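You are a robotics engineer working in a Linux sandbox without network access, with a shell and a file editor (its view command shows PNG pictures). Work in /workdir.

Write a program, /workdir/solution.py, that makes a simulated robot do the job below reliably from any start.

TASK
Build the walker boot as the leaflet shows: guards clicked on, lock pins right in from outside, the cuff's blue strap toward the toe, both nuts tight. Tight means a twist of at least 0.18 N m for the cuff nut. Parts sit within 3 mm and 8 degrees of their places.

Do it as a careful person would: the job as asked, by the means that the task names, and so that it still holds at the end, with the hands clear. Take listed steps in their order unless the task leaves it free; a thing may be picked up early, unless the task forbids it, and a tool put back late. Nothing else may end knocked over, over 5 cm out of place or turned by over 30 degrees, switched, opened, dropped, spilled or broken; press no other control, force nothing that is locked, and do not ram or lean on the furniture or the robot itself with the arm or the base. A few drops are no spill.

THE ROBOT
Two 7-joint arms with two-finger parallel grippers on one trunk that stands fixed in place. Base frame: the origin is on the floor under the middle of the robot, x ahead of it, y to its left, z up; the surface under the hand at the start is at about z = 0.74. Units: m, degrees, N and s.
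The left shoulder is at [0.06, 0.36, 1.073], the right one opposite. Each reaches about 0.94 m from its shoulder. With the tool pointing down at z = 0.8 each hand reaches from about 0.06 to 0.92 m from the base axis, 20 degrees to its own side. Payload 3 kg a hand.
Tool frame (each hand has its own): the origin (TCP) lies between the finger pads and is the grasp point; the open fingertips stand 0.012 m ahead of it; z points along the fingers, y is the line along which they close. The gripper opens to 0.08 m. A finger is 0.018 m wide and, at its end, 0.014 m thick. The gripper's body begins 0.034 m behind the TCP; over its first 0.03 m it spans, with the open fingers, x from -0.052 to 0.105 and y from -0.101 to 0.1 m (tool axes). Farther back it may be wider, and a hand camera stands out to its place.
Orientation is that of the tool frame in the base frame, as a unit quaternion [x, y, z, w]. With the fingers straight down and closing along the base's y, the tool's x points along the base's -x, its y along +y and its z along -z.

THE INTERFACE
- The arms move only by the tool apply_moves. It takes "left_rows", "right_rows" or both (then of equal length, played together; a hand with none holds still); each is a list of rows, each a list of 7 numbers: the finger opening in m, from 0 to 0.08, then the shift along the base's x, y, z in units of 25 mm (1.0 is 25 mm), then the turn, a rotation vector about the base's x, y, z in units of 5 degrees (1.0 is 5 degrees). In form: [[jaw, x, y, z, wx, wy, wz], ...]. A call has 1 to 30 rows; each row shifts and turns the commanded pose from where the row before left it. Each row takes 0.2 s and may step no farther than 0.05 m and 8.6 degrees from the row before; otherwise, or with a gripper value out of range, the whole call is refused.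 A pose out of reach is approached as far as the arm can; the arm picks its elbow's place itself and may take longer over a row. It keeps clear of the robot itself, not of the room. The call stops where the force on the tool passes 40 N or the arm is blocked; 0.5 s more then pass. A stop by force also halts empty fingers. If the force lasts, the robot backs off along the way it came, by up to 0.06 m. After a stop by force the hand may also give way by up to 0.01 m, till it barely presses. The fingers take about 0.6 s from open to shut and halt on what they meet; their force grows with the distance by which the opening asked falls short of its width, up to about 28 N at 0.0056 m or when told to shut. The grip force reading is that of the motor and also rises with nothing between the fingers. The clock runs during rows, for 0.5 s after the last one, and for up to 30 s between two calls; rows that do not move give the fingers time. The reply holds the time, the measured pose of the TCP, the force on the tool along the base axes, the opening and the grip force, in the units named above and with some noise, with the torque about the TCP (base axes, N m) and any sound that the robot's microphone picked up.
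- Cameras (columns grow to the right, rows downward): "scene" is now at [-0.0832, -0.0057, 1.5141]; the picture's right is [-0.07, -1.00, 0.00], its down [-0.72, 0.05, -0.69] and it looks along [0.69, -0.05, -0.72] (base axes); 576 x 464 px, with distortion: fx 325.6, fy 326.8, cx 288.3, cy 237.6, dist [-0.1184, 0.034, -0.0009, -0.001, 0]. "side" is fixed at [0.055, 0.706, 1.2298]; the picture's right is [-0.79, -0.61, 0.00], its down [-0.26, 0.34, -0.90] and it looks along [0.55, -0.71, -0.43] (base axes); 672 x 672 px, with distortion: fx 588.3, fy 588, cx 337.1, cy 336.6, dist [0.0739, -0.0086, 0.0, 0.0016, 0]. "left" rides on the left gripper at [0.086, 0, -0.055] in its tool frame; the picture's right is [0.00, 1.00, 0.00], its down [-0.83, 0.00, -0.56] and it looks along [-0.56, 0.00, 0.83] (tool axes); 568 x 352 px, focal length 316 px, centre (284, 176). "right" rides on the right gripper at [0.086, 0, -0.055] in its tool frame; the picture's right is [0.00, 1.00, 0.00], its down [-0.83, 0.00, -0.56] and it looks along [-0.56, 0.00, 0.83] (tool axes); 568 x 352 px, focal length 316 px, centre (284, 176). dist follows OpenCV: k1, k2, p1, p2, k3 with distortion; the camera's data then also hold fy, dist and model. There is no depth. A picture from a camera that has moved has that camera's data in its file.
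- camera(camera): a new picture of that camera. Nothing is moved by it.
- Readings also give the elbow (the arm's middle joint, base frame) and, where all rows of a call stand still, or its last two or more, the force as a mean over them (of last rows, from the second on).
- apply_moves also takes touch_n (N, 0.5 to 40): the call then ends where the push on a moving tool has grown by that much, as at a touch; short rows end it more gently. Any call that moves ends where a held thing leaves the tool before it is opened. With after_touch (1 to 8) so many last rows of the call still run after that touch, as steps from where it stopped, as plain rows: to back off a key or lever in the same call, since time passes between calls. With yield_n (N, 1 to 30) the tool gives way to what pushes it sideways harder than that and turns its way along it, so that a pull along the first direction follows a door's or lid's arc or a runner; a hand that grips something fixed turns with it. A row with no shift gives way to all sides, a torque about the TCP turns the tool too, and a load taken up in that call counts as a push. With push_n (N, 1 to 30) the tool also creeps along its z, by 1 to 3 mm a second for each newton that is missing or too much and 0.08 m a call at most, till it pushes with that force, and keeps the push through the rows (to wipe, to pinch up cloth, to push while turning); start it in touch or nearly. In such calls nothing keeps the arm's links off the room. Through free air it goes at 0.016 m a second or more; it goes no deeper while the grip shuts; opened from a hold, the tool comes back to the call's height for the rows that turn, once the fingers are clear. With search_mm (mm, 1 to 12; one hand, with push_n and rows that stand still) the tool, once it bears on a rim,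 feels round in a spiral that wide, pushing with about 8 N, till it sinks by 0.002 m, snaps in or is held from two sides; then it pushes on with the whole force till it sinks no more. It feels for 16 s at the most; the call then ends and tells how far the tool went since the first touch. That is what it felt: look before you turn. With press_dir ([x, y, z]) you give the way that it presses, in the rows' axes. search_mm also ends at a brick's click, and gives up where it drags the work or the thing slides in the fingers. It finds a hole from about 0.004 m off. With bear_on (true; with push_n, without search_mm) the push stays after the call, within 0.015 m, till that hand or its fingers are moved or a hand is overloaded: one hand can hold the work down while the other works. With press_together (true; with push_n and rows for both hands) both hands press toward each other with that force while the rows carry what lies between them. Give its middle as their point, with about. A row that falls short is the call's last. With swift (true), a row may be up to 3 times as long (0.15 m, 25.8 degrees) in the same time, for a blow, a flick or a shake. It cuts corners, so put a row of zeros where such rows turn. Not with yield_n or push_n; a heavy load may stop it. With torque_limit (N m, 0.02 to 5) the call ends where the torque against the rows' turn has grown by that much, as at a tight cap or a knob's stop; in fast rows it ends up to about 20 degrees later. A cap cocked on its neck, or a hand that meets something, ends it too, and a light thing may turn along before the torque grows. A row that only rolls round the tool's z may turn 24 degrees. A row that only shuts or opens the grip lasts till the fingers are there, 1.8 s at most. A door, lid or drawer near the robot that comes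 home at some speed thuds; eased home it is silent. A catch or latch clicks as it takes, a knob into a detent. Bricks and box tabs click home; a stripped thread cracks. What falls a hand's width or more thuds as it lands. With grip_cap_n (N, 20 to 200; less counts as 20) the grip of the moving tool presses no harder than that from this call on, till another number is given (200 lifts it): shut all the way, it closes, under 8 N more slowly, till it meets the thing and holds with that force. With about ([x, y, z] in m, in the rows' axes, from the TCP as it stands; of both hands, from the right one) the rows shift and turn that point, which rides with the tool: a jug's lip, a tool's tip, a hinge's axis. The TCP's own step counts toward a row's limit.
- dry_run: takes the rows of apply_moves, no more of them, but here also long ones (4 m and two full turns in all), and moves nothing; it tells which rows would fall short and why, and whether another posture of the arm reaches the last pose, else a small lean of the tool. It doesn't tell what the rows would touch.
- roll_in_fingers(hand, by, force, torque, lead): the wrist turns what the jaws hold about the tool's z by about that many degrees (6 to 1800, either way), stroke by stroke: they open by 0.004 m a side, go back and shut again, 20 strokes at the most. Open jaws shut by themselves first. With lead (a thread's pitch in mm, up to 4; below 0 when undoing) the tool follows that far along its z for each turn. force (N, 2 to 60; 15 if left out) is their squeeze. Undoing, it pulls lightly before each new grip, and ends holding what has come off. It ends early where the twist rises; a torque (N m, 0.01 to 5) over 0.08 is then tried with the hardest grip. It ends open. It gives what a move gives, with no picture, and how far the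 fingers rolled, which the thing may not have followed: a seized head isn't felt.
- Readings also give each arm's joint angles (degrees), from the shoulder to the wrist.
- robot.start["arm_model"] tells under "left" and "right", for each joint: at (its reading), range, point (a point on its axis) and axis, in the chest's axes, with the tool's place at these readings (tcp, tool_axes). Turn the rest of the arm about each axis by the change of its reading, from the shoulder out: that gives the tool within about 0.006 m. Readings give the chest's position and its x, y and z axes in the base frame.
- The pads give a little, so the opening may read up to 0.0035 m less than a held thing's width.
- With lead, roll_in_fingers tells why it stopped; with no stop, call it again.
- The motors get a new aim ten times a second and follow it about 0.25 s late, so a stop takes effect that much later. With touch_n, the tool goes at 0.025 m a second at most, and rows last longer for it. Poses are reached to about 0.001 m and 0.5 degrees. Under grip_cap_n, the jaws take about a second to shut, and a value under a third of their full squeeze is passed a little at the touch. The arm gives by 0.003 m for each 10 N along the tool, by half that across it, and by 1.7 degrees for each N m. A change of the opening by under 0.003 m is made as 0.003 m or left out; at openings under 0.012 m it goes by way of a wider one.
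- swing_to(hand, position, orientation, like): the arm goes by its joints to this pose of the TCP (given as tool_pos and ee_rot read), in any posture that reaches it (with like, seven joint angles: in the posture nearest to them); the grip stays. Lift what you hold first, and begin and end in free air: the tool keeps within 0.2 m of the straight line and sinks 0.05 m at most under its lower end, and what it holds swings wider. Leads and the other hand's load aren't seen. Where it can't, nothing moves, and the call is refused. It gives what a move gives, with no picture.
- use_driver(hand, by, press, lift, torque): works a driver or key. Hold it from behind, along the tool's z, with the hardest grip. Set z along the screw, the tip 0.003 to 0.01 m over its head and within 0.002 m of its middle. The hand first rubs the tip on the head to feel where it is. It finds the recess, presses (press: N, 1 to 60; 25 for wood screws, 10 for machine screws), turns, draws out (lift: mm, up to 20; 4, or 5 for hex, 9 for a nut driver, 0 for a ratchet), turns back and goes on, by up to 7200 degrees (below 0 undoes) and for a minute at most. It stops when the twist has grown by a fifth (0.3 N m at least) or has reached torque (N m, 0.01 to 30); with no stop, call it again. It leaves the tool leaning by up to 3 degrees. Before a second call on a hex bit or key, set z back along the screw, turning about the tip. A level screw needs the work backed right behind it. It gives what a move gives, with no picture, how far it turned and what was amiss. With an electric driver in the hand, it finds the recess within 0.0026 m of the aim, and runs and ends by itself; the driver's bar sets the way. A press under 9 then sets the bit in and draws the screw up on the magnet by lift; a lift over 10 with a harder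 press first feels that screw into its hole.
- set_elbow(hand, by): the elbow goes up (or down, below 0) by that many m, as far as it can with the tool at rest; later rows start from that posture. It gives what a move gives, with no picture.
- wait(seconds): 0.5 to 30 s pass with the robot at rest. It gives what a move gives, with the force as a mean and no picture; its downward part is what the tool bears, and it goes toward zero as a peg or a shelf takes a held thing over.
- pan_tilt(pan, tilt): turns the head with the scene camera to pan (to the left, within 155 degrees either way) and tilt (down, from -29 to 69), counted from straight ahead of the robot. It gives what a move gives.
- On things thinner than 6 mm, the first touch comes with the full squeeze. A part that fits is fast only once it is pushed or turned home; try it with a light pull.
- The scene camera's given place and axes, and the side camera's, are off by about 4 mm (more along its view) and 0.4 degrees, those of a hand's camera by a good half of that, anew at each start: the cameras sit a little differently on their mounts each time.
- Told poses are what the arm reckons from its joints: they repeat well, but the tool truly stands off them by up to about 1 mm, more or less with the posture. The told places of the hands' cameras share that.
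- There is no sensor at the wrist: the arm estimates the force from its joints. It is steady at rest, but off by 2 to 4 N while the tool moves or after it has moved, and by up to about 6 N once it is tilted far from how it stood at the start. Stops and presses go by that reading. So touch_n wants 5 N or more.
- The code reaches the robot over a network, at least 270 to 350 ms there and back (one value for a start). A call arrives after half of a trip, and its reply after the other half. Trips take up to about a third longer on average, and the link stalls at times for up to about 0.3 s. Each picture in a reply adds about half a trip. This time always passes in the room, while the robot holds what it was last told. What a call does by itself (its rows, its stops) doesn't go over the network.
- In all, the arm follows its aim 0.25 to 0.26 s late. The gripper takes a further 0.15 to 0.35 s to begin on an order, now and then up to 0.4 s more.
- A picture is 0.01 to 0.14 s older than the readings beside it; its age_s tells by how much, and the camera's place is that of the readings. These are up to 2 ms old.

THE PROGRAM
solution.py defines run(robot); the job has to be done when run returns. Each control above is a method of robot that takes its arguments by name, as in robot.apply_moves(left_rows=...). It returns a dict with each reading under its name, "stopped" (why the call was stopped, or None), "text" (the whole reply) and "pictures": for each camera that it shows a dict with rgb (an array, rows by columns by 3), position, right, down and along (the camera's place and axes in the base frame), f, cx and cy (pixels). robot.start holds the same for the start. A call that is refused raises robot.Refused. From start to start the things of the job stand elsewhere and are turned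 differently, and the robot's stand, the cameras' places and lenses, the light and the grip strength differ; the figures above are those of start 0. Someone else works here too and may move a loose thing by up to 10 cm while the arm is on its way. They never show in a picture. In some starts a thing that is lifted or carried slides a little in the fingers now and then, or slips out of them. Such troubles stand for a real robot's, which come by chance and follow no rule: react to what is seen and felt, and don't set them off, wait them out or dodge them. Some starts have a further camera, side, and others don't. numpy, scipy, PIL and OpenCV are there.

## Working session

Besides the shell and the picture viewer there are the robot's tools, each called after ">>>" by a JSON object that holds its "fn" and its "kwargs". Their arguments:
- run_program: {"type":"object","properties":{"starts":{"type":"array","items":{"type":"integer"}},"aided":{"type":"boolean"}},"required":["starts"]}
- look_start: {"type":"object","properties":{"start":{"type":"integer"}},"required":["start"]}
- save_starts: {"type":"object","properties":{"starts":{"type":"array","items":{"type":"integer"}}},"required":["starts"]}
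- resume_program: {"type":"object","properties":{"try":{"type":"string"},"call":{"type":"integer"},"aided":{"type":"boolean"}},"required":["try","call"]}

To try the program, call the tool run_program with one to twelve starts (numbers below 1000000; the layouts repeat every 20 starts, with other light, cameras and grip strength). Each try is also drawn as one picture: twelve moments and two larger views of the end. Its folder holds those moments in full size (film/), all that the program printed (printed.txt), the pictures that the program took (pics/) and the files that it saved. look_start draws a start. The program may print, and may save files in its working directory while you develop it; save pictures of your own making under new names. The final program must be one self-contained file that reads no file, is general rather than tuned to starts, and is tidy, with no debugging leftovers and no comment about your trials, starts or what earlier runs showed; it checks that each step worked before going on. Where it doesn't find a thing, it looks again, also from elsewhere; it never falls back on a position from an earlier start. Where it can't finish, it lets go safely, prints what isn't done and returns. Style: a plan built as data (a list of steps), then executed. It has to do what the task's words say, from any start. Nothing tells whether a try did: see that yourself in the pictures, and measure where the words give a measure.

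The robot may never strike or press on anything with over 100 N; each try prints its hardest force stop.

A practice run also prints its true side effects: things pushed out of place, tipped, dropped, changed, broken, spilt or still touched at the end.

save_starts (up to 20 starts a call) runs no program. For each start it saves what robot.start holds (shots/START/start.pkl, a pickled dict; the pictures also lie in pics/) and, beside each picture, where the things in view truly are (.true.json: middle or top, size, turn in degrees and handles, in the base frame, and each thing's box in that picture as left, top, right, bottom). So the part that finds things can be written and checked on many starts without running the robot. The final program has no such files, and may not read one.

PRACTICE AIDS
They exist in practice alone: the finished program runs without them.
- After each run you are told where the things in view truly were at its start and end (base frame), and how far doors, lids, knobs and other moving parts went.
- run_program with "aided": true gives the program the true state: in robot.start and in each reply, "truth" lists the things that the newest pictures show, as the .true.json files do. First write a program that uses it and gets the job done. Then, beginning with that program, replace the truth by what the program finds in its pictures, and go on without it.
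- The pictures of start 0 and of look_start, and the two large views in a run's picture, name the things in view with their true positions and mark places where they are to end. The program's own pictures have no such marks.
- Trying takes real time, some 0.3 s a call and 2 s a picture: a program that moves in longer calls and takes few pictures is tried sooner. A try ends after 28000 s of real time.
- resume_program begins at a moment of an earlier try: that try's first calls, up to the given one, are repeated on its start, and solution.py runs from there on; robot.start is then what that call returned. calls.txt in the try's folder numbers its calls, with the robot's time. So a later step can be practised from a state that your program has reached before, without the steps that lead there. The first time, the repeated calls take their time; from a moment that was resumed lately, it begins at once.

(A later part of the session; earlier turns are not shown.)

```bash
cd /workdir && cat src/a_base.py src/e_arm.py src/f_hand.py src/g_parts.py
```

```text
"""Builds the walker boot with two arms.

Lengths are in mm and angles in degrees, except in the calls to the robot.
A pose is a 4 x 4 matrix. The frame of a part is the one it has in the finished
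boot: x across the boot, y toward the heel, z up.
"""
from contextlib import suppress
from dataclasses import dataclass, field, replace
from functools import cache, cached_property
from itertools import islice, product

import cv2
import numpy as np
from scipy.ndimage import maximum_filter1d
from scipy.spatial import cKDTree
from scipy.spatial.transform import Rotation

X, Y, Z = np.eye(3)


# ---------------------------------------------------------------- poses

def unit(v):
    v = np.asarray(v, float)
    return v / np.maximum(np.linalg.norm(v, axis=-1, keepdims=True), 1e-12)


def pose(rotation=None, position=(0, 0, 0)):
    T = np.eye(4)
    if rotation is not None:
        T[:3, :3] = rotation
    T[:3, 3] = position
    return T


def shift(x=0.0, y=0.0, z=0.0):
    return pose(None, (x, y, z))


def turn(axis, angle):
    return pose(Rotation.from_rotvec(unit(axis) * angle, degrees=True).as_matrix())


def frame(position, y_axis, z_axis):
    """The pose at `position` with the given z, and y as near the given one as can be."""
    z = unit(z_axis)
    x = unit(np.cross(y_axis, z))
    return pose(np.column_stack([x, np.cross(z, x), z]), position)


def inv(T):
    return pose(T[:3, :3].T, -T[:3, :3].T @ T[:3, 3])


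def apply(T, points):
    return np.asarray(points, float) @ T[:3, :3].T + T[:3, 3]


def twist(v):
    """The pose of a shift v[:3] and a rotation vector v[3:]."""
    return pose(Rotation.from_rotvec(v[3:], degrees=True).as_matrix(), v[:3])


def untwist(T):
    return np.r_[T[:3, 3], Rotation.from_matrix(T[:3, :3]).as_rotvec(degrees=True)]


def gap(A, B):
    """Distance and angle between two poses."""
    v = untwist(inv(A) @ B)
    return float(np.linalg.norm(v[:3])), float(np.linalg.norm(v[3:]))


def angle_between(a, b):
    return float(np.degrees(np.arccos(np.clip(unit(a) @ unit(b), -1, 1))))


def heading(v):
    return float(np.degrees(np.arctan2(v[1], v[0])))


def wrap(angle):
    return (angle + 180) % 360 - 180


def raised(T, height):
    return shift(z=height) @ T


def laid_flat(T, height):
    """A pose laid flat, on the side that is nearest to that, and brought to a height."""
    return frame((*T[:2, 3], height), T[:3, 1], Z * np.sign(T[2, 2]))


def backed(tool, distance):
    return tool @ shift(z=-distance)


def line(A, B, step, turn_step):
    """Poses that lead straight from A to B, without A."""
    distance, angle = gap(A, B)
    n = max(1, int(np.ceil(distance / step)), int(np.ceil(angle / turn_step)))
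    change = untwist(inv(A) @ B)
    return [A @ twist(change * (k + 1) / n) for k in range(n)]


class Trouble(Exception):
    """Something did not go as planned; the step is tried again."""


class Hopeless(Exception):
    """The job can't be finished."""


# ---------------------------------------------------------------- the arms' joints

LINK_RADIUS = 72.0


def apart(a, b):
    """The gap between two arms' bodies."""
    return (np.linalg.norm(a[0][:, None] - b[0], axis=2) - a[1][:, None] - b[1]).min()


class Arm:
    """Kinematics of one arm; every method takes many postures at once."""
    REST = np.array([0.0, 0.0, 0.0, 120.0, 0.0, 60.0, -45.0])
    STIFF = np.array([0.2, 0.5, 1.5, 0.0, 0.3, 0.2, 0.02])

    def __init__(self, model, chest):
        self.at, self.range = np.array(model["at"]), np.array(model["range"])
        self.points = apply(chest, np.array(model["point"]) * 1000)
        self.axes = unit(np.array(model["axis"]) @ chest[:3, :3].T)
        self.tool = chest @ frame(np.array(model["tcp"]) * 1000, *model["tool_axes"][1:])

    def forward(self, q):
        """The tool's poses, and a point and the axis of each joint."""
        T = np.tile(np.eye(4), (len(q), 1, 1))
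        points, axes = np.zeros((len(q), 7, 3)), np.zeros((len(q), 7, 3))
        for j, (point, axis) in enumerate(zip(self.points, self.axes)):
            points[:, j], axes[:, j] = T[:, :3, :3] @ point + T[:, :3, 3], T[:, :3, :3] @ axis
            a = np.radians(q[:, j] - self.at[j])[:, None, None]
            K = np.cross(np.eye(3), axis)
            step = np.tile(np.eye(4), (len(q), 1, 1))
            step[:, :3, :3] += np.sin(a) * K + (1 - np.cos(a)) * (K @ K)
            step[:, :3, 3] = point - step[:, :3, :3] @ point
            T = T @ step
        return T @ self.tool, points, axes

    def body(self, q):
        """Points along the arm's links and over the hand in one posture, and how thick the arm is at each."""
        (tool,), (points,), _ = self.forward(np.array([q]))
        joints = [*points[2:], apply(tool, -110 * Z)]
        links = np.vstack([np.linspace(a, b, 8) for a, b in zip(joints, joints[1:])])
        hand = apply(tool, hand_shape(80, True).skin[::25])
        return np.vstack([links, hand]), np.repeat([LINK_RADIUS, 0], [len(links), len(hand)])

    def arc(self, start, end, count):
        """Points from start to end that keep their distance from the shoulder."""
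        shoulder = self.points[1] * [1, 1, 0]
        ends = [(np.hypot(*p[:2]), np.arctan2(p[1], p[0]), p[2]) for p in (start - shoulder, end - shoulder)]
        radius, angle, z = np.linspace(*ends, count).T
        return shoulder + np.column_stack([radius * np.cos(angle), radius * np.sin(angle), z])

    def strain(self, q):
        """How awkward postures are, and the slope of that."""
        low = np.maximum(0, 1 - (q - self.range[:, 0]) / 30)
        high = np.maximum(0, 1 - (self.range[:, 1] - q) / 30)
        off = (q - self.REST) / 60
        stretch = np.maximum(0, 62 - q[:, 3]) / 20
        value = (self.STIFF * off ** 2 + 3 * (low ** 2 + high ** 2)).sum(1) + 6 * stretch ** 2
        return value, 2 * self.STIFF * off / 60 + 6 * (high - low) / 30

    def solve(self, targets, seeds=None, rounds=50):
        """Easy postures for the tool poses and their strain, which is infinite out of reach."""
        targets = np.asarray(targets)
        if seeds is None:
            tries = [self.solve(targets, self.REST + [0, 0, 0, 0, 0, 0, roll], rounds) for roll in (-90, 90)]
            better = tries[0][1] <= tries[1][1]
            return np.where(better[:, None], tries[0][0], tries[1][0]), np.minimum(tries[0][1], tries[1][1])
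        q = np.array(np.broadcast_to(seeds, (len(targets), 7)))
        for k in range(rounds + 1):
            T, points, axes = self.forward(q)
            miss = np.hstack([(targets[:, :3, 3] - T[:, :3, 3]) / 300,
                              Rotation.from_matrix(targets[:, :3, :3] @ T[:, :3, :3].transpose(0, 2, 1)).as_rotvec()])
            if k == rounds:
                break
            J = np.concatenate([np.cross(axes, T[:, None, :3, 3] - points) / 300, axes], 2).transpose(0, 2, 1)
            back = J.transpose(0, 2, 1) @ np.linalg.inv(J @ J.transpose(0, 2, 1) + 0.002 * np.eye(6))
            ease = -np.radians(150 * self.strain(q)[1])[..., None] * (k < rounds - 6)
            step = np.degrees(back @ (miss[..., None] - J @ ease) + ease)[..., 0]
            step /= np.maximum(1, np.abs(step).max(1, keepdims=True) / 20)
            q = np.clip(q + step, self.range[:, 0] + 5, self.range[:, 1] - 5)
        reached = (np.linalg.norm(miss, axis=1) < 0.004) & (q[:, 3] > 36)
        return q, np.where(reached, self.strain(q)[0], np.inf)

    def solve_pairs(self, targets, others):
        """Postures for the other poses, reached by way of the targets, and the greater strain of each pair."""
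        joints, strains = self.solve(targets)
        joints, more = self.solve(others, joints, 20)
        return joints, np.maximum(strains, more)


# ---------------------------------------------------------------- the hands

DOWN = turn(Y, 180)  # fingers down, camera toward the robot
ALOFT = shift(z=2 * TABLE)  # a pose in which the table plays no part
HAND_BOXES = np.array([  # opposite corners in the tool frame; the last two are the camera's rod and the camera
    [[-23, -103, -60], [23, 103, -34]], [[-32, -103, -110], [32, 103, -60]], [[-53, -17, -82], [-20, 17, -45]],
    [[-50, -50, -290], [50, 50, -107]], [[-75, -75, -152], [0, 75, -110]],
    [[25, -8, -102], [80, 8, -62]], [[72, -17, -85], [111, 17, -48]]], float)
HAND_CORNERS = np.array([np.where(high, box[1], box[0]) for box in HAND_BOXES for high in np.ndindex(2, 2, 2)])
TIP, PAD, FINGER = 12.0, 9.0, 14.4  # a fingertip's lead on the tool's origin, half its width, and its thickness


def hand_gaps(tool, opening, cloud):
    """How far the fingers, and the rest of the hand, keep from the points and the table."""
    p = apply(inv(tool), cloud)
    p = p[(np.abs(p - [20, 0, -140]) < [140, 150, 200]).all(1)]
    outside = np.maximum(0, np.maximum(HAND_BOXES[:, 0] - p[:, None], p[:, None] - HAND_BOXES[:, 1]))
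    body = min(np.sqrt((outside ** 2).sum(2).min(initial=2500)), apply(tool, HAND_CORNERS)[:, 2].min() - TABLE)
    x, y, z = np.abs(p[:, 0]), np.abs(p[:, 1]) - opening / 2, p[:, 2]
    faces = [x - np.interp(z, [-34, -6], [11, PAD]), y - np.interp(z, [-24, -6], [26, FINGER]), -y, z - TIP, -34 - z]
    tips = tool[2, 3] + tool[2, 2] * TIP - np.abs(tool[2, :2]) @ [PAD, opening / 2 + FINGER] - TABLE
    return np.max(faces, 0).min(initial=min(50, tips)), body


def crowding(tools, opening, cloud, margin=-1.0):
    """A penalty for how close a hand comes to things in these poses; infinite if it would touch."""
    least = 18.0
    for tool in tools:
        fingers, body = hand_gaps(tool, opening, cloud)
        if min(fingers, body - 5) < margin:
            return np.inf
        least = min(least, body)
    return (18 - least) / 10


@cache
def hand_shape(opening, whole):
    """The fingers, or the whole hand, as something that hides things from a camera."""
    profile = np.array([[-1, TIP + 1.5], [-1, -36], [28, -36], [28, -23], [16, -4], [16, TIP + 1.5]])
    fingers = [Prism(profile + [opening / 2, 0], -PAD - 2, PAD + 2, "", turn(Z, a) @ ALONG_X) for a in (0, 180)]
    boxes = [Prism(rectangle(*box.mean(0)[:2], *(box[1] - box[0])[:2]), *box[:, 2]) for box in HAND_BOXES]
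    return Shape(fingers + (boxes if whole else []), 6)


class Hand:
    """One arm with its gripper and camera. `aim` is the pose it was last told to take."""

    def __init__(self, robot, name, side):
        self.robot, self.name, self.side = robot, name, side
        start = robot.start
        chest = frame(np.array(start["chest position"]) * 1000, *start["chest axes"][1:])
        self.arm = Arm(start["arm_model"][name], chest)
        self.parked = shift(400, side * 520, TABLE + 370) @ DOWN
        self.parked_body = self.arm.body(self.arm.solve([self.parked])[0][0])
        self.read(start)
        self.aim, self.jaw = self.pose, 80.0
        self.told_mount = inv(self.pose) @ camera_pose(start["pictures"][name])
        self.mount_error, self.white, self.other = pose(), None, None
        self.load = self.grip = self.hold = None  # the part it holds, how, and the part's pose in the tool frame
        self.way_out = None  # the shift that would take that part out of its seat

    def read(self, reply):
        rotation = Rotation.from_quat(reply[f"{self.name}_ee_rot"]).as_matrix()
        self.pose = pose(rotation, np.array(reply[f"{self.name}_tool_pos"]) * 1000)
        self.joints = np.array(reply[f"{self.name}_joint angles"])
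        self.width = reply[f"{self.name}_grip_width"] * 1000
        self.reply = reply

    def call(self, control, aims, **arguments):
        """Runs one of the robot's moves, which leaves hands at `aims`; tells why it stopped early, if it did."""
        reply = getattr(self.robot, control)(**arguments)
        stop = reply["stopped"] or next((text for key, text in reply.items() if "out of reach" in key), None)
        for hand in (self, self.other):
            hand.read(reply)
        for hand, aim in aims.items():
            straight = aim is not None and gap(aim, hand.pose)[1] < 1
            hand.aim = aim if aim is not None and not stop else pose((aim if straight else hand.pose)[:3, :3], hand.pose[:3, 3])
        logcall(self, control, aims, arguments, reply, stop)  #DBG
        for hand in (self, self.other):
            left_it = hand in aims and "left the tool" in (stop or "")
            if hand.load and hand.jaw == 0 and (left_it or hand.width < min(3, hand.grip.width / 3)):
                part, hand.load, hand.way_out = hand.load, None, None
                part.pose, part.lost = hand.pose @ hand.hold, True
                raise Trouble(f"the {part.kind.name} slipped out of the fingers")
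        return stop

    def rows(self, poses):
        rows = []
        for last, T in zip([self.aim, *poses], poses):
            spin = Rotation.from_matrix(T[:3, :3] @ last[:3, :3].T).as_rotvec(degrees=True)
            rows.append([float(v) for v in (self.jaw / 1000, *(T - last)[:3, 3] / 25, *spin / 5)])
        return {f"{self.name}_rows": rows}

    def follow(self, poses, **options):
        """Goes through the poses; tells why it stopped early, if it did."""
        for k in range(0, len(poses), 30):
            some = poses[k:k + 30]
            stop = self.call("apply_moves", {self: some[-1]}, **self.rows(some), **options)
            if stop:
                return stop
        return None

    def move(self, target, step=20.0, **options):
        return self.follow(line(self.aim, target, step, 5), **options)

    def go(self, target, step=20.0):
        """A straight move through free air."""
        stop = self.move(target, step)
        if stop:
            raise Trouble(f"the {self.name} hand was stopped: {stop}")

    def pass_through(self, poses):
        """Goes through the poses in free air; it may cut short those at the end of its reach."""
        poses = list(poses)
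        while poses:
            path = line(self.aim, poses.pop(0), 30, 6)
            while poses and len(path) < 28:
                path += line(path[-1], poses.pop(0), 30, 6)
            self.follow(path)
            if self.reply["stopped"]:
                raise Trouble(f"the {self.name} hand was stopped: {self.reply['stopped']}")

    def swing(self, target, joints):
        """Settles the arm into a posture, if the robot finds a way to."""
        with suppress(self.robot.Refused):
            self.call("swing_to", {self: target}, hand=self.name, position=list(target[:3, 3] / 1000),
                      orientation=list(Rotation.from_matrix(target[:3, :3]).as_quat()), like=[float(q) for q in joints])

    def set_jaw(self, opening):
        self.jaw = float(np.clip(opening, 0, 80))
        self.follow([self.aim] * 4)

    def shape(self):
        """The whole hand as a solid."""
        return hand_shape(round(self.width), True), self.pose

    def sight(self, point, distance, yaw, lean=0.0, roll=0.0):
        """The tool pose from which the camera has the point in clear view. Angles are mirrored for the right hand."""
        tool = turn(Z, self.side * yaw) @ DOWN @ turn(X, self.side * roll) @ turn(Y, lean)
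        return shift(*(point - apply(tool @ self.told_mount, distance * unit([0, -0.08, 1])))) @ tool

    def look(self):
        view = View(self.robot.camera(camera=self.name)["pictures"][self.name], self.white)
        view.pose = view.told @ self.mount_error
        self.pose = view.told @ inv(self.told_mount)
        view.hands = [(hand_shape(round(self.width), False), self.pose), self.other.shape()]
        return view
# ---------------------------------------------------------------- the parts

@dataclass(eq=False)
class Grip:
    """A way to hold a part: the tool's pose in the part's frame."""
    pose: np.ndarray
    width: float
    cost: float = 0.0
    spare: float = 9.0  # how much wider the fingers open to come around it
    ease: float = 3.0  # and how much wider to let go of it in its seat
    short: float = 0.0  # how far short of its seat the part has to be let go


@dataclass(eq=False)
class Kind:
    name: str
    shape: Shape
    grips: list = ()  # with which it can be put on the boot
    sites: list = ()  # where else it can be pinched: a point, the line along which the fingers close, and its width
    twins: list = (pose(),)  # turns with which it may arrive in its seat
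    alike: list = (pose(),)  # turns that leave it as it was
    rolls: list = (pose(),)  # turns that hardly show in a picture
    rest: np.ndarray = field(default_factory=pose)  # how it lies on its board
    yaws: tuple = tuple(range(0, 360, 6))
    axis: np.ndarray = field(default_factory=lambda: np.zeros(3))  # about which it may turn in its seat
    give: float = 5.0  # how much narrower it may read in the fingers
    flat: bool = False  # whether it can be dragged by its top

    def topple(self, T):
        """By what angle a pose is tipped from the way the part rests."""
        return angle_between(T[2, :3], self.rest[2, :3])

    def plain(self, T):
        """Of the poses that are as good as T, the least tipped."""
        return min((T @ turned for turned in self.alike), key=self.topple)

    @cached_property
    def lies(self):
        """Ways in which it could have fallen, each with its lowest point at height 0."""
        ups = [up for up in product(range(-2, 3), repeat=3) if max(np.abs(up)) == 2]
        lies = [inv(frame((0, 0, 0), (1, np.e, np.pi), up)) for up in ups]
        return [raised(T, -apply(T, self.shape.points)[:, 2].min())
                for T in lies if self.topple(T) < self.topple(self.plain(T)) + 3]

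    @cached_property
    def holds(self):
        """Its grips, and others from all sides."""
        holds = list(self.grips)
        for (point, closing, width), angle, sign, reach in product(self.sites, range(0, 360, 15), SIDES, (0, 3, 7, 12)):
            across = np.cross(closing, Z if abs(closing[2]) < 0.5 else X)
            tool = frame(point, sign * closing, apply(turn(closing, angle), across)) @ shift(z=reach - TIP)
            fingers, body = hand_gaps(ALOFT @ tool, width + 7, apply(ALOFT, self.shape.cloud))
            if fingers > 0 and body > 3:
                holds.append(Grip(tool, width, 2.2 - reach / 10, spare=7))
        return holds


@dataclass(eq=False)
class Part:
    kind: Kind
    pose: np.ndarray
    step: object = None  # the step that put it on the boot
    seat: np.ndarray = None  # and its pose there, in the sole's frame
    off: np.ndarray = None  # how it was last seen to stand from that: out of it, aside and tilted
    lost: bool = False  # whether it has to be looked for


def pinches(tip, closing, width, tilts=(0, -12, 12, -24, 24, -36, 36), cost=0.0, **options):
    """Grips from above, with the camera on either side, whose fingertips reach down to `tip`."""
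    grips = []
    for tilt in tilts:
        for sign in SIDES:
            tool = frame((0, 0, 0), sign * np.asarray(closing), -Z) @ turn(Y, tilt)
            tool[:3, 3] = tip - TIP * tool[:3, 2] + Z * PAD * abs(tool[2, 0])
            grips.append(Grip(tool, width, cost + abs(tilt) / 12, **options))
    return grips


def side_pinches(height, places, cost=0.0, **options):
    """Grips on the two long sides of a wedge or the cushion; the first place along it is the best."""
    return [grip for y in places for grip in pinches((0, y, height), X, 56, cost=cost + abs(y - places[0]) / 25, **options)]


def wall_pinches(inner, outer, height, middle, cost=0.0, **options):
    """Grips on a round wall, at the angle `middle` and to either side of it."""
    return [grip for aside in (0, -15, 15, -30, 30) for out in [turn(Z, middle + aside)[:3, 0]]
            for grip in pinches(out * (inner + outer) / 2 + Z * height, out, outer - inner,
                                cost=cost + abs(aside) / 20, **options)]


def bar_grips():
    """Grips across an upright that lies with its x up; they lean toward the stud, and so point down once it stands."""
    return [Grip(frame((x, 0, 116), sign * Y, turn(Y, -tilt)[:3, :3] @ -X), 31.8, abs(tilt - 40) / 20 + (x - 3) / 3, ease=10)
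            for x in (3, 8.5) for tilt in (0, 10, 20, 30, 40, 50) for sign in SIDES]


def pin_grips():
    grips = []
    for tilt in (0, 15, 25, 35, 45):
        for sign in SIDES:
            tool = frame((0, 0, 0), sign * Y, turn(Y, -tilt)[:3, :3] @ -Z)
            reach = np.abs(tool[:3, [0, 2]]) @ [PAD, TIP]
            tool[:3, 3] = 1 - reach[0], 0, reach[2] - 7.5
            grips.append(Grip(tool, 18.0, abs(tilt - 25) / 20, ease=6, short=8))
    return grips


def side_sites(*places):
    return [((0, y, 5), X, 56) for y in places]


def wall_sites(inner, outer, height, angles):
    """Places to pinch a round wall through its thickness, or from rim to rim."""
    return [(out * (inner + outer) / 2 + Z * height / 2, closing, width) for angle in angles
            for out in [turn(Z, angle)[:3, 0]] for closing, width in ((out, outer - inner), (Z, height))]


def turns(axis, angles):
    return [turn(axis, angle) for angle in angles]


HALF_TURN, ALONG_ARC = turns(Z, (0, 180)), turns(Z, (0, -3, 3, -6, 6))
SOLE = Kind("sole", sole_shape())
BOARD_KIND = Kind("board", board_shape(), yaws=tuple(range(0, 90, 3)))
LEAFLET = Kind("leaflet", leaflet_shape(), yaws=tuple(range(-130, -50, 3)))
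LONG_WEDGE = Kind("long wedge", wedge_shape("blue", -36.8, -61.8, True), side_pinches(1, (-44, -52, -36, -10, 6)),
                  side_sites(-30, -10, 8), flat=True)
MIDDLE_WEDGE = Kind("middle wedge", wedge_shape("green", -27.9, -47, True), side_pinches(1.5, (-8, -22, 6), short=7.5),
                    side_sites(-22, -7, 8), flat=True)
SHORT_WEDGE = Kind("short wedge", wedge_shape("yellow", -23.9, -42, False), side_pinches(2.5, (-6, -18, 6)),
                   side_sites(-18, -5, 8), flat=True)
CUSHION = Kind("cushion", cushion_shape(), side_pinches(2, (0, -20, 20)), side_sites(-20, 0, 20), HALF_TURN, HALF_TURN,
               yaws=tuple(range(0, 180, 6)), give=12, flat=True)
HEEL_GUARD = Kind("heel guard", guard_shape(51.9, 18, 39.9, 1), wall_pinches(39.8, 51.9, 29, 90, short=4.5),
                  wall_sites(39.8, 51.9, 39.9, range(40, 141, 25)), rolls=ALONG_ARC)
TOE_GUARD = Kind("toe guard", guard_shape(57.9, 11.8, 25.9, -1), wall_pinches(45.8, 57.9, 6, 270),
                 wall_sites(45.8, 57.9, 25.9, range(210, 331, 30)), rolls=ALONG_ARC)
UPRIGHT = Kind("upright", upright_shape(), bar_grips(),
               [((0, 0, z), closing, width) for z in (30, 116, 145) for closing, width in ((Y, 31.8), (X, 7.8))],
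               HALF_TURN, HALF_TURN, rest=shift(z=16) @ turn(Y, -90))
PIN = Kind("lock pin", pin_shape(), pin_grips(), [((-PIN_HEAD / 2, 0, 0), closing, 18) for closing in (Y, Z)],
           turns(X, range(-30, 31, 10)), turns(X, range(0, 360, 45)), rest=shift(z=9), axis=X)
CUFF = Kind("cuff", cuff_shape(), wall_pinches(42, 49.9, 24, 90, ease=8) + wall_pinches(44, 49.9, 16, 270, 0.3, ease=8),
            wall_sites(42, 49.9, 39.8, (50, 90, 130)) + wall_sites(44, 49.9, 31.7, (230, 270, 310)), rolls=ALONG_ARC)
NUT = Kind("nut", nut_shape(), [g for T in turns(Z, range(0, 180, 30)) for g in pinches((0, 0, 6), T[:3, 0], 25, (0,))],
           [((0, 0, 13), T[:3, 0], 25) for T in turns(Z, range(0, 180, 30))] + [((0, 0, 9.4), Z, 18.8)],
           turns(Z, range(0, 360, 30)), turns(Z, range(0, 360, 30)), yaws=(0,), axis=Z)
REST = Kind("upright's rest", Shape([Prism(rectangle(-10, 0, 12, 52), z - 7, z + 7, "wood") for z in (22, 137)]))
STOCK = [(LONG_WEDGE, 1, -1), (MIDDLE_WEDGE, 1, -1), (SHORT_WEDGE, 1, -1), (CUSHION, 1, -1), (HEEL_GUARD, 1, -1),
         (TOE_GUARD, 1, -1), (CUFF, 1, 1), (UPRIGHT, 2, 1), (NUT, 2, 1), (PIN, 2, 1)]
```

```bash
cd /workdir && cat src/h_bench.py
```

```text
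# ---------------------------------------------------------------- the workbench

STANDING = (10, 10, 0.01, 0.001, 0.001, 10)  # how far the pose of a thing on the table may be off
FLAT = (10, 10, 0.1, 0.02, 0.02, 10)
HELD = (2, 0.2, 2, 0.4, 4, 0.4)
SLIDES = [(drop, swing) for drop in (0, 5, 10) for swing in (0, -6, 6, -13, 13)]
LYING = (10, 10, 3, 3, 3, 10)  # likewise a part that may lie partly on a board
FALLEN = (10, 10, 12, 12, 12, 12)
NUDGED = (10, 10, 0.5, 0.3, 0.3, 10)
SEATED = (3, 3, 3, 3, 3, 3)
CAMERA = (0.4, 0.4, 0.4, 0.06, 0.06, 0.06)  # likewise a hand's camera, once its mount is known
MOUNT = (3, 3, 3, 0.4, 0.4, 0.4)
SOLE_SIGHTS = ((330, 0, -8), (260, -45, 0), (290, -90, 5), (290, -10, 22, -8), (260, 25, 5, 20), (190, -10, -5))
BOARD_SIGHTS = (((20, 0, 0), 420, 0, 18), ((-20, 30, 0), 420, 0, 5, -20), ((40, 30, 0), 420, 0, 10, 20))
SWEEP = [(x, y) for x in (430, 620, 780) for y in (-540, -270, 0, 270, 540)]
CLOSE_SIGHTS = ((220, 0, 25), (220, -50, 0), (220, 35, 0), (220, 0, 0), (260, 0, -15), (260, -70, -10), (300, 0, 15))
WATCH_SIGHTS = [(distance, yaw, lean) for distance in (240, 290, 340, 400) for yaw in (0, -25, -50, -75, -100)
                for lean in (0, -15, -30)]
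ARM_GAP = 100.0  # how far the arms are kept apart
AREA = (280, 880, -720, 720)  # where things are looked for


class Bench:
    """What is known of the things on the table, and how the hands move among them."""

    def __init__(self, robot):
        self.robot = robot
        self.left, self.right = self.hands = Hand(robot, "left", 1), Hand(robot, "right", -1)
        self.left.other, self.right.other = self.right, self.left
        self.sole, self.parts, self.boards, self.rests = None, [], [], []

    def pose_of(self, part):
        for hand in self.hands:
            if hand.load is part:
                return hand.pose @ hand.hold
        return part.pose if part.seat is None else self.sole.pose @ part.seat

    def solids_of(self, parts):
        return [(p.kind.shape, self.pose_of(p)) for p in parts]

    def solids(self, *without):
        return self.solids_of(p for p in self.parts if not (p in without or p.lost or p.step and self.sole.lost))

    def cloud(self, *without):
        solids = self.solids(*without) + self.solids_of(self.boards + self.rests)
        return np.vstack([np.zeros((0, 3))] + [apply(T, shape.cloud) for shape, T in solids])

    def boot(self):
        return [self.sole] + [p for p in self.parts if p.seat is not None]

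    # ---- moving

    def travel(self, hand, target, joints=None, right_of_way=True):
        """Takes a hand up, across at the lowest free height, and down to the target; a part is carried low."""
        arm, other = hand.arm, hand.other
        if joints is None:
            (joints,), (strain,) = min(arm.solve([target]), arm.solve([target], hand.joints), key=lambda way: way[1][0])
            if np.isinf(strain):
                raise Trouble(f"a pose is out of the {hand.name} hand's reach")
        count = 2 + int(max(gap(hand.aim, target)[0] / 25, np.abs(joints - hand.joints).max() / 5))
        shares = np.linspace(0, 1, count)[:, None]
        postures = hand.joints + (joints - hand.joints) * shares
        right_of_way = right_of_way and not other.load
        cloud = self.cloud(hand.load)
        if not right_of_way:
            cloud = np.vstack([cloud, apply(other.pose, other.shape()[0].skin)])
        tree = cKDTree(cloud)
        carried = apply(hand.hold, hand.load.kind.shape.cloud[::5]) if hand.load else np.zeros((1, 3))
        across = arm.forward(postures)[0]
        across[0], across[-1] = hand.aim, target
        across[:, :3, 3] = arm.arc(hand.aim[:3, 3], target[:3, 3], count)

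        def free(T):
            points = apply(T, carried)
            return min(*hand_gaps(T, hand.width, cloud), tree.query(points)[0].min(), points[:, 2].min() - TABLE - 10) > 20

        for height in np.arange(TABLE + 40, TABLE + 420, 15):
            across[:, 2, 3] = np.maximum(across[:, 2, 3], height)
            if all(free(T) for T in across):
                break
        else:
            raise Trouble(f"the {hand.name} hand finds no free way")
        if hand.load:
            for T in across[1:-1]:
                while free(raised(T, -10)):
                    T[2, 3] -= 10
            across[:, 2, 3] = maximum_filter1d(across[:, 2, 3], 5)
        if right_of_way:
            obstacle = other.arm.body(other.joints)
            if min(apart(arm.body(q), obstacle) for q in [joints, *arm.solve(across[::-2], postures[::-2], 15)[0]]) < ARM_GAP:
                self.park(other)
        log(f"  travel {hand.name} h {height - TABLE:.0f} to {target[:3, 3].round()}")  #DBG
        hand.pass_through(across)
        hand.swing(across[-1], arm.solve(across[-1:], joints)[0][0])
        if gap(hand.aim, target)[0] > 0.1:
            hand.pass_through([target])
        if gap(hand.aim, target)[0] > 0.1:
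            hand.go(target)

    def park(self, hand):
        if max(gap(hand.aim, hand.parked)) > 5:
            self.travel(hand, hand.parked, right_of_way=False)

    def view_from(self, hand, point, distance, yaw, lean, roll=0.0):
        """A picture of the point, or None if the hand can't get there."""
        target = hand.sight(point, distance, yaw, lean, roll)
        (joints,), (strain,) = hand.arm.solve([target])
        if strain > 3 or min(hand_gaps(target, 80, self.cloud(hand.load))) < 30:
            return None
        self.travel(hand, target, joints)
        return hand.look()

    def watch(self, hand, shape, T, avoid, eyes=()):
        """Brings a hand's camera to where it best sees a shape, from another side than `eyes`; tells if it could.

        It keeps clear of the other hand in the tool poses `avoid`.
        """
        other, point = hand.other, apply(T, shape.middle)
        body = other.shape()[0]
        cloud = np.vstack([self.cloud()] + [apply(tool, body.skin[::3]) for tool in avoid])
        bodies = [other.arm.body(q) for q in other.arm.solve(avoid, other.joints)[0]]
        blockers = [solid for solid in self.solids() if gap(solid[1], T)[0] > 1] + [(body, avoid[0])]
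        sights = [hand.sight(point, *s) for s in WATCH_SIGHTS]
        best = 0.0, None, None
        for sight, joints, strain in zip(sights, *hand.arm.solve(sights)):
            if (strain < 2 and hand.side * (sight[1, 3] - avoid[0][1, 3]) > 0 and min(hand_gaps(sight, hand.width, cloud)) > 35
                    and min(apart(hand.arm.body(joints), b) for b in bodies) > ARM_GAP + 10):
                eye = (sight @ hand.told_mount)[:3, 3]
                seen = apply(T, shape.points[shape.seen_from(apply(inv(T), eye))])
                for blocker, U in blockers:
                    seen = seen[~blocker.hides(apply(inv(U), seen), apply(inv(U), eye))]
                baseline = min([np.linalg.norm(np.cross(unit(eye - point), unit(e - point))) for e in eyes], default=1)
                worth = (len(seen) + 5) * baseline / np.linalg.norm(eye - point) / (1 + strain)
                best = max(best, (worth, sight, joints), key=lambda b: b[0])
        if best[1] is not None:
            self.travel(hand, *best[1:], right_of_way=False)
        return best[1] is not None

    def views_of(self, part):
        """Two pictures of a part from different sides, taken by the empty hand nearest to it."""
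        T, views = self.pose_of(part), []
        hand = min((h for h in self.hands if not h.load), key=lambda h: -h.side * T[1, 3])
        if hand.other.pose[1, 3] * hand.side > -400 and not hand.other.load:
            self.park(hand.other)
        for _ in range(2):
            if self.watch(hand, part.kind.shape, T, [hand.other.pose], [view.pose[:3, 3] for view in views]):
                views.append(hand.look())
        return views or [hand.look()]

    def both_views(self, hand):
        return [hand.look(), hand.other.look()]

    # ---- finding things

    def judge(self, kind, guesses, views, sigma):
        """Fits the guesses at a new thing to the pictures; gives the best one's mark, from 0 to 1, and its pose."""
        shape, known = kind.shape, self.solids()
        best = 0.0, 0.0, None
        for T in guesses:
            match = Match.free(shape, T, sigma)
            fit([match], views, known, (7, 4, 3, 2, 2) if sigma is FALLEN else (4, 3, 2, 2))
            mark = match.share() * np.sqrt(colour_share(shape, match.pose, views, known))
            weight = mark * np.sqrt(sum(found for _, found in match.tally.values()))
            log(f"     {kind.name} search share {match.share():.2f} mark {mark:.2f} weight {weight:.1f} {fmt(match.pose)} mid {apply(match.pose, shape.middle).round()} overlap {overlap(shape, match.pose, known):.2f}")  #DBG
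            if weight > best[0] and overlap(shape, match.pose, known) < 0.3:
                best = weight, mark, match.pose
        return best[1:]

    def spot(self, kind, view, views, area=AREA, floor=TABLE + BOARD, sigma=LYING):
        """Searches one picture for a thing that rests as it should, and judges it by all the pictures."""
        guesses = search(kind.shape, [raised(kind.rest, floor)], kind.yaws, view, view.free_of(self.solids()), area, 3)
        return self.judge(kind, guesses, views, sigma)

    def spot_fallen(self, kind, views, area, hunches=()):
        """Searches the first picture for a part that may lie any way up, and on top of other things."""
        lies = [raised(T, TABLE + floor) for floor in (4, 28, 52) for T in kind.lies]
        free = views[0].free_of_edges(self.solids()) * views[0].free_of(self.solids_of(p for p in self.parts if p.kind is LEAFLET))
        guesses = search(kind.shape, lies, range(0, 360, 8), views[0], free, area, 3)
        mark, T = self.judge(kind, [*hunches, *guesses], views, FALLEN)
        if T is None:
            return mark, T
        middle = shift(*kind.shape.middle)
        turned = [*kind.rolls, *(middle @ turn(axis, 180) @ inv(middle) for axis in (X, Y, Z))]
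        return self.judge(kind, [T @ U for U in turned], views, FALLEN)

    def sweep(self, place):
        """Pictures of the table around a place, and then of all of it, each with the hand that took it."""
        places = [place[:2]] * 2 + sorted(SWEEP, key=lambda other: np.linalg.norm(other - place[:2]))
        for k, place in enumerate(places):
            sights = ((330, 0, 22), (330, -30, 5), (330, 0, 5), (380, 0, -12))
            for hand in sorted((h for h in self.hands if not h.load), key=lambda h: -h.side * place[1]):
                view = next(filter(None, (self.view_from(hand, np.r_[place, TABLE], *s) for s in sights[k == 1:])), None)
                if view:
                    yield hand, view, place
                    break

    def examine(self, hand, part, T):
        """Takes close pictures of what may be a lost part; if it is, it has a pose again."""
        kind, point = part.kind, apply(T, part.kind.shape.middle)
        views = list(islice(filter(None, (self.view_from(hand, point, *s) for s in CLOSE_SIGHTS)), 3))
        if not views:
            return
        record(self, 'examine', self.parts.index(part), T, views)  #DBG
        if part is self.sole:
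            mark, T = self.judge(kind, [laid_flat(T, TABLE)], views, FLAT)
        else:
            mark, T = self.spot_fallen(kind, views, around(point, 30), [T])
        if T is not None: log(f"  examine {kind.name} {mark:.2f} {fmt(T)}"); show('examine', views, [(kind.shape, T)])  #DBG
        if mark > 0.5:
            part.pose, part.lost = kind.plain(T), False

    def find(self, part):
        """Looks for a part that is not where it was."""
        for hand, view, place in self.sweep(apply(part.pose, part.kind.shape.middle)):
            record(self, 'find', view)  #DBG
            show('find', [view], [])  #DBG
            mark, T = self.spot(part.kind, view, [view], floor=TABLE + BOARD / 2)
            if mark > 0.4:
                self.examine(hand, part, T)
            if part.lost and part is not self.sole:
                mark, T = self.spot_fallen(part.kind, [view], around(place, 140))
                if mark > 0.35:
                    self.examine(hand, part, T)
            if not part.lost:
                return
        raise Hopeless(f"the {part.kind.name} is nowhere to be seen")

    def find_lost(self):
        for part in self.parts:
            if part.lost:
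                self.find(part)

    def refit(self, part, views, sigma, reaches):
        guesses = [Match.free(part.kind.shape, part.pose @ roll, sigma) for roll in part.kind.rolls]
        return best_fit(guesses, views, self.solids(part), reaches, CAMERA)

    def locate(self, kind, area):
        """Finds a large thing with the head's camera, which is turned for another look if need be."""
        for aim in (None, (0, 45), (15, 40), (-15, 40), (0, 55)):
            if aim:
                self.robot.pan_tilt(pan=aim[0], tilt=aim[1])
            view = View(self.robot.camera(camera="scene")["pictures"]["scene"])
            mark, T = self.spot(kind, view, [view], area, TABLE, STANDING)
            if mark > 0.28:
                return Part(kind, T)
        raise Trouble(f"the {kind.name} is nowhere to be seen")

    def survey(self):
        """Finds the large things, measures how the cameras sit on the hands, and then finds the parts."""
        self.parts = []
        for hand in self.hands:
            self.park(hand)
        self.sole = self.locate(SOLE, AREA)
        self.parts.append(self.sole)
        self.boards = [self.locate(BOARD_KIND, (*AREA[:2], *sorted((self.sole.pose[1, 3] + side * 130, side * 700))))
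                       for side in (1, -1)]
        self.parts.append(self.locate(LEAFLET, (550, 1150, -400, 400)))
        near, wide = {}, {}
        for hand, board in zip(self.hands, self.boards):
            near[hand] = [v for s in SOLE_SIGHTS if (v := self.view_from(hand, apply(self.sole.pose, BED * Z), *s))]
            wide[hand] = [v for offset, *s in BOARD_SIGHTS
                          if (v := self.view_from(hand, board.pose[:3, 3] + np.multiply(offset, (1, hand.side, 1)), *s))]
            hand.white = np.median([view.white for view in near[hand] + wide[hand]], 0)
            for view in near[hand] + wide[hand]:
                view.white = hand.white
            self.park(hand)
        self.calibrate({hand: near[hand] + wide[hand] for hand in self.hands})
        for hand, board in zip(self.hands, self.boards):
            board.pose = self.refit(board, wide[hand], FLAT, (12, 8, 4, 2)).pose
        record(self, 'survey', [wide[h] for h in self.hands])  #DBG
        for kind, count, side in STOCK:
            board, views = self.boards[side < 0], wide[self.hands[side < 0]]
            x, y = board.pose[:2, 3]
            for _ in range(count):
                part = Part(kind, board.pose, lost=True)
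                for view in views:
                    mark, T = self.spot(kind, view, views, (x - 220, x + 250, y - 240, y + 240))
                    if mark > 0.42:
                        part.pose, part.lost = T, False
                        break
                self.parts.append(part)
        for p in self.parts: p.lost and log('!! missed', p.kind.name)  #DBG
        self.find_lost()
        self.rests = [Part(REST, p.pose @ (turn(Z, 180) if p.pose[2, 0] < 0 else pose())) for p in self.parts if p.kind is UPRIGHT]
        for p in self.parts: log(p.kind.name, fmt(p.pose), apply(p.pose, p.kind.shape.middle).round(1))  #DBG
        show('survey', wide[self.left][:1] + wide[self.right][:1], self.solids() + [(p.kind.shape, p.pose) for p in self.rests + self.boards])  #DBG

    def calibrate(self, views):
        """Fits the sole and both cameras' mounts to pictures from several sides."""
        mounts = {hand: Slack(MOUNT) for hand in self.hands}
        cameras = {view: mounts[hand] for hand in self.hands for view in views[hand]}
        match = Match.free(SOLE.shape, self.sole.pose, FLAT)
        fit([match], list(cameras), [], (14, 10, 6, 4, 3, 2, 2), cameras)
        if match.share() < 0.45:
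            raise Trouble("the sole is not where it was")
        self.sole.pose = match.pose
        for hand in self.hands:
            hand.mount_error = mounts[hand].motion()
            log('mount', hand.name, mounts[hand].value, [round(match.share(v), 2) for v in views[hand]])  #DBG
            for view in views[hand]:
                view.pose = view.told @ hand.mount_error

    def confirm(self, part, views):
        """Corrects a loose part's pose from close pictures."""
        match = self.refit(part, views, NUDGED, (7, 5, 3, 2, 2))
        log(f"  confirm {part.kind.name} {[round(match.share(v), 2) for v in views]} {fmt(match.pose)} moved {np.round(gap(part.pose, match.pose), 1)}")  #DBG
        if match.share(views[-1]) < 0.4:
            show('lost', views[-1:], [(part.kind.shape, match.pose)])  #DBG
            part.lost = True
            raise Trouble(f"the {part.kind.name} is not where it was")
        part.pose = match.pose

    def fit_boot(self, views, without):
        """The boot as fitted to the pictures, whose cameras are corrected against the first one's."""
        slack = Slack(FLAT, shift(*apply(self.sole.pose, (0, 40, BED))))
        boot = [Match(p.kind.shape, self.pose_of(p), slack) for p in self.boot() if p is not without]
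        cameras = {view: Slack(CAMERA) for view in views[1:]}
        fit(boot, views, [(without.kind.shape, self.pose_of(without))], (12, 8, 5, 3, 2), cameras)
        log(f"  boot {[round(boot[0].share(v), 2) for v in views]} {[boot[0].tally[v][0] for v in views]} {slack.value[[0, 1, 5]]}")  #DBG
        if sum(due for due, _ in boot[0].tally.values()) < 60:
            slack.value[:] = 0
        elif boot[0].share() < 0.4:
            show('noboot', views, [(m.shape, m.pose) for m in boot], cameras)  #DBG
            self.sole.lost = True
            raise Trouble("the boot is not where it was")
        for view, camera in cameras.items():
            view.pose = view.pose @ camera.motion()
        return boot

    def fit_held(self, hand, views, blockers):
        """The part in a hand as fitted to the pictures; it may have slid in the fingers."""
        kind, T = hand.load.kind, self.pose_of(hand.load)
        shape = cushion_shape(hand.width + 1.3) if kind is CUSHION else kind.shape  # the grip squashes it
        pads = hand.pose @ shift(z=TIP / 2)
        fall = pads[:3, :3].T @ -Z * [1, 0, 1]
        trials = []
        for drop, swing in SLIDES:
            guesses = [Match(shape, T @ roll, Slack(HELD, pads, np.r_[fall * drop, 0, swing, 0])) for roll in kind.rolls]
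            trials.append(best_fit(guesses, views, blockers, (7, 4, 2)))
            log('     trial', drop, swing, trials[-1].slack.value, [round(trials[-1].share(v), 2) for v in views], [g.evidence() for g in guesses])  #DBG
            if min(trials[-1].share(view) for view in views) > 0.62:
                break
        held = max(trials, key=Match.share)
        if held.share() < 0.35:
            show('slid', views, [(held.shape, held.pose)])  #DBG
            raise Trouble(f"the {kind.name} has slid too far in the fingers")
        return held

    def measure(self, hand):
        """Fits the boot, and the part in the hand, to both hands' pictures."""
        views = self.both_views(hand)
        record(self, 'measure', hand.name, views)  #DBG
        boot = self.fit_boot(views, hand.load)
        held = self.fit_held(hand, views, [(m.shape, m.pose) for m in boot])
        cameras = {views[1]: Slack(CAMERA)}
        fit(boot + [held], views, [], (2, 2), cameras)
        log(f"  measure held {[round(held.share(v), 2) for v in views]} {[held.tally[v][0] for v in views]} {untwist(inv(held.slack.pivot) @ held.pose @ inv(self.pose_of(hand.load)) @ held.slack.pivot)}")  #DBG
        show('measure', views, [(m.shape, m.pose) for m in [held] + boot], cameras)  #DBG
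        self.sole.pose, hand.hold = boot[0].pose, inv(hand.pose) @ held.pose

    def offset(self, T, step, seat):
        """How a pose stands from a seat: out of it, aside and tilted."""
        T = inv(self.sole.pose) @ T
        away, spin = apply(T - seat, step.kind.shape.middle), untwist(T @ inv(seat))[3:]
        out = away @ step.way
        return np.array([out, np.linalg.norm(away - out * step.way), np.linalg.norm(spin - step.kind.axis * spin)])

    def inspect(self, part, views):
        """Measures the pose of a part that should be in or near its seat; tells if it is seen there."""
        record(self, 'inspect', self.parts.index(part), views)  #DBG
        boot = self.fit_boot(views, part)
        self.sole.pose = boot[0].pose
        shape, known = part.kind.shape, self.solids(part)
        starts = [self.sole.pose @ shift(*part.step.way * out) @ part.seat for out in (0, 4, 8)] + [part.pose]
        trials = [best_fit([Match.free(shape, T @ roll, SEATED) for roll in part.kind.rolls], views, known, (6, 4, 3, 2, 2))
                  for T in starts]
        # Where the pictures can't tell the depths apart, the part counts as standing at the worst of them.
        match = max((trial for trial in trials if trial.share() > max(map(Match.share, trials)) - 0.04),
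                    key=lambda trial: self.offset(trial.pose, part.step, part.seat)[0])
        colour = colour_share(shape, match.pose, views, known)
        log(f"  inspect {part.kind.name} off {self.offset(match.pose, part.step, part.seat)} share {[round(m.share(), 2) for m in trials]} {[match.tally[v] for v in views]} colour {colour:.2f}")  #DBG
        show('inspect', views, [(m.shape, m.pose) for m in [match] + boot])  #DBG
        if match.share() * np.sqrt(colour) < 0.3:
            return False
        part.pose, part.off = match.pose, self.offset(match.pose, part.step, part.seat)
        return True
```

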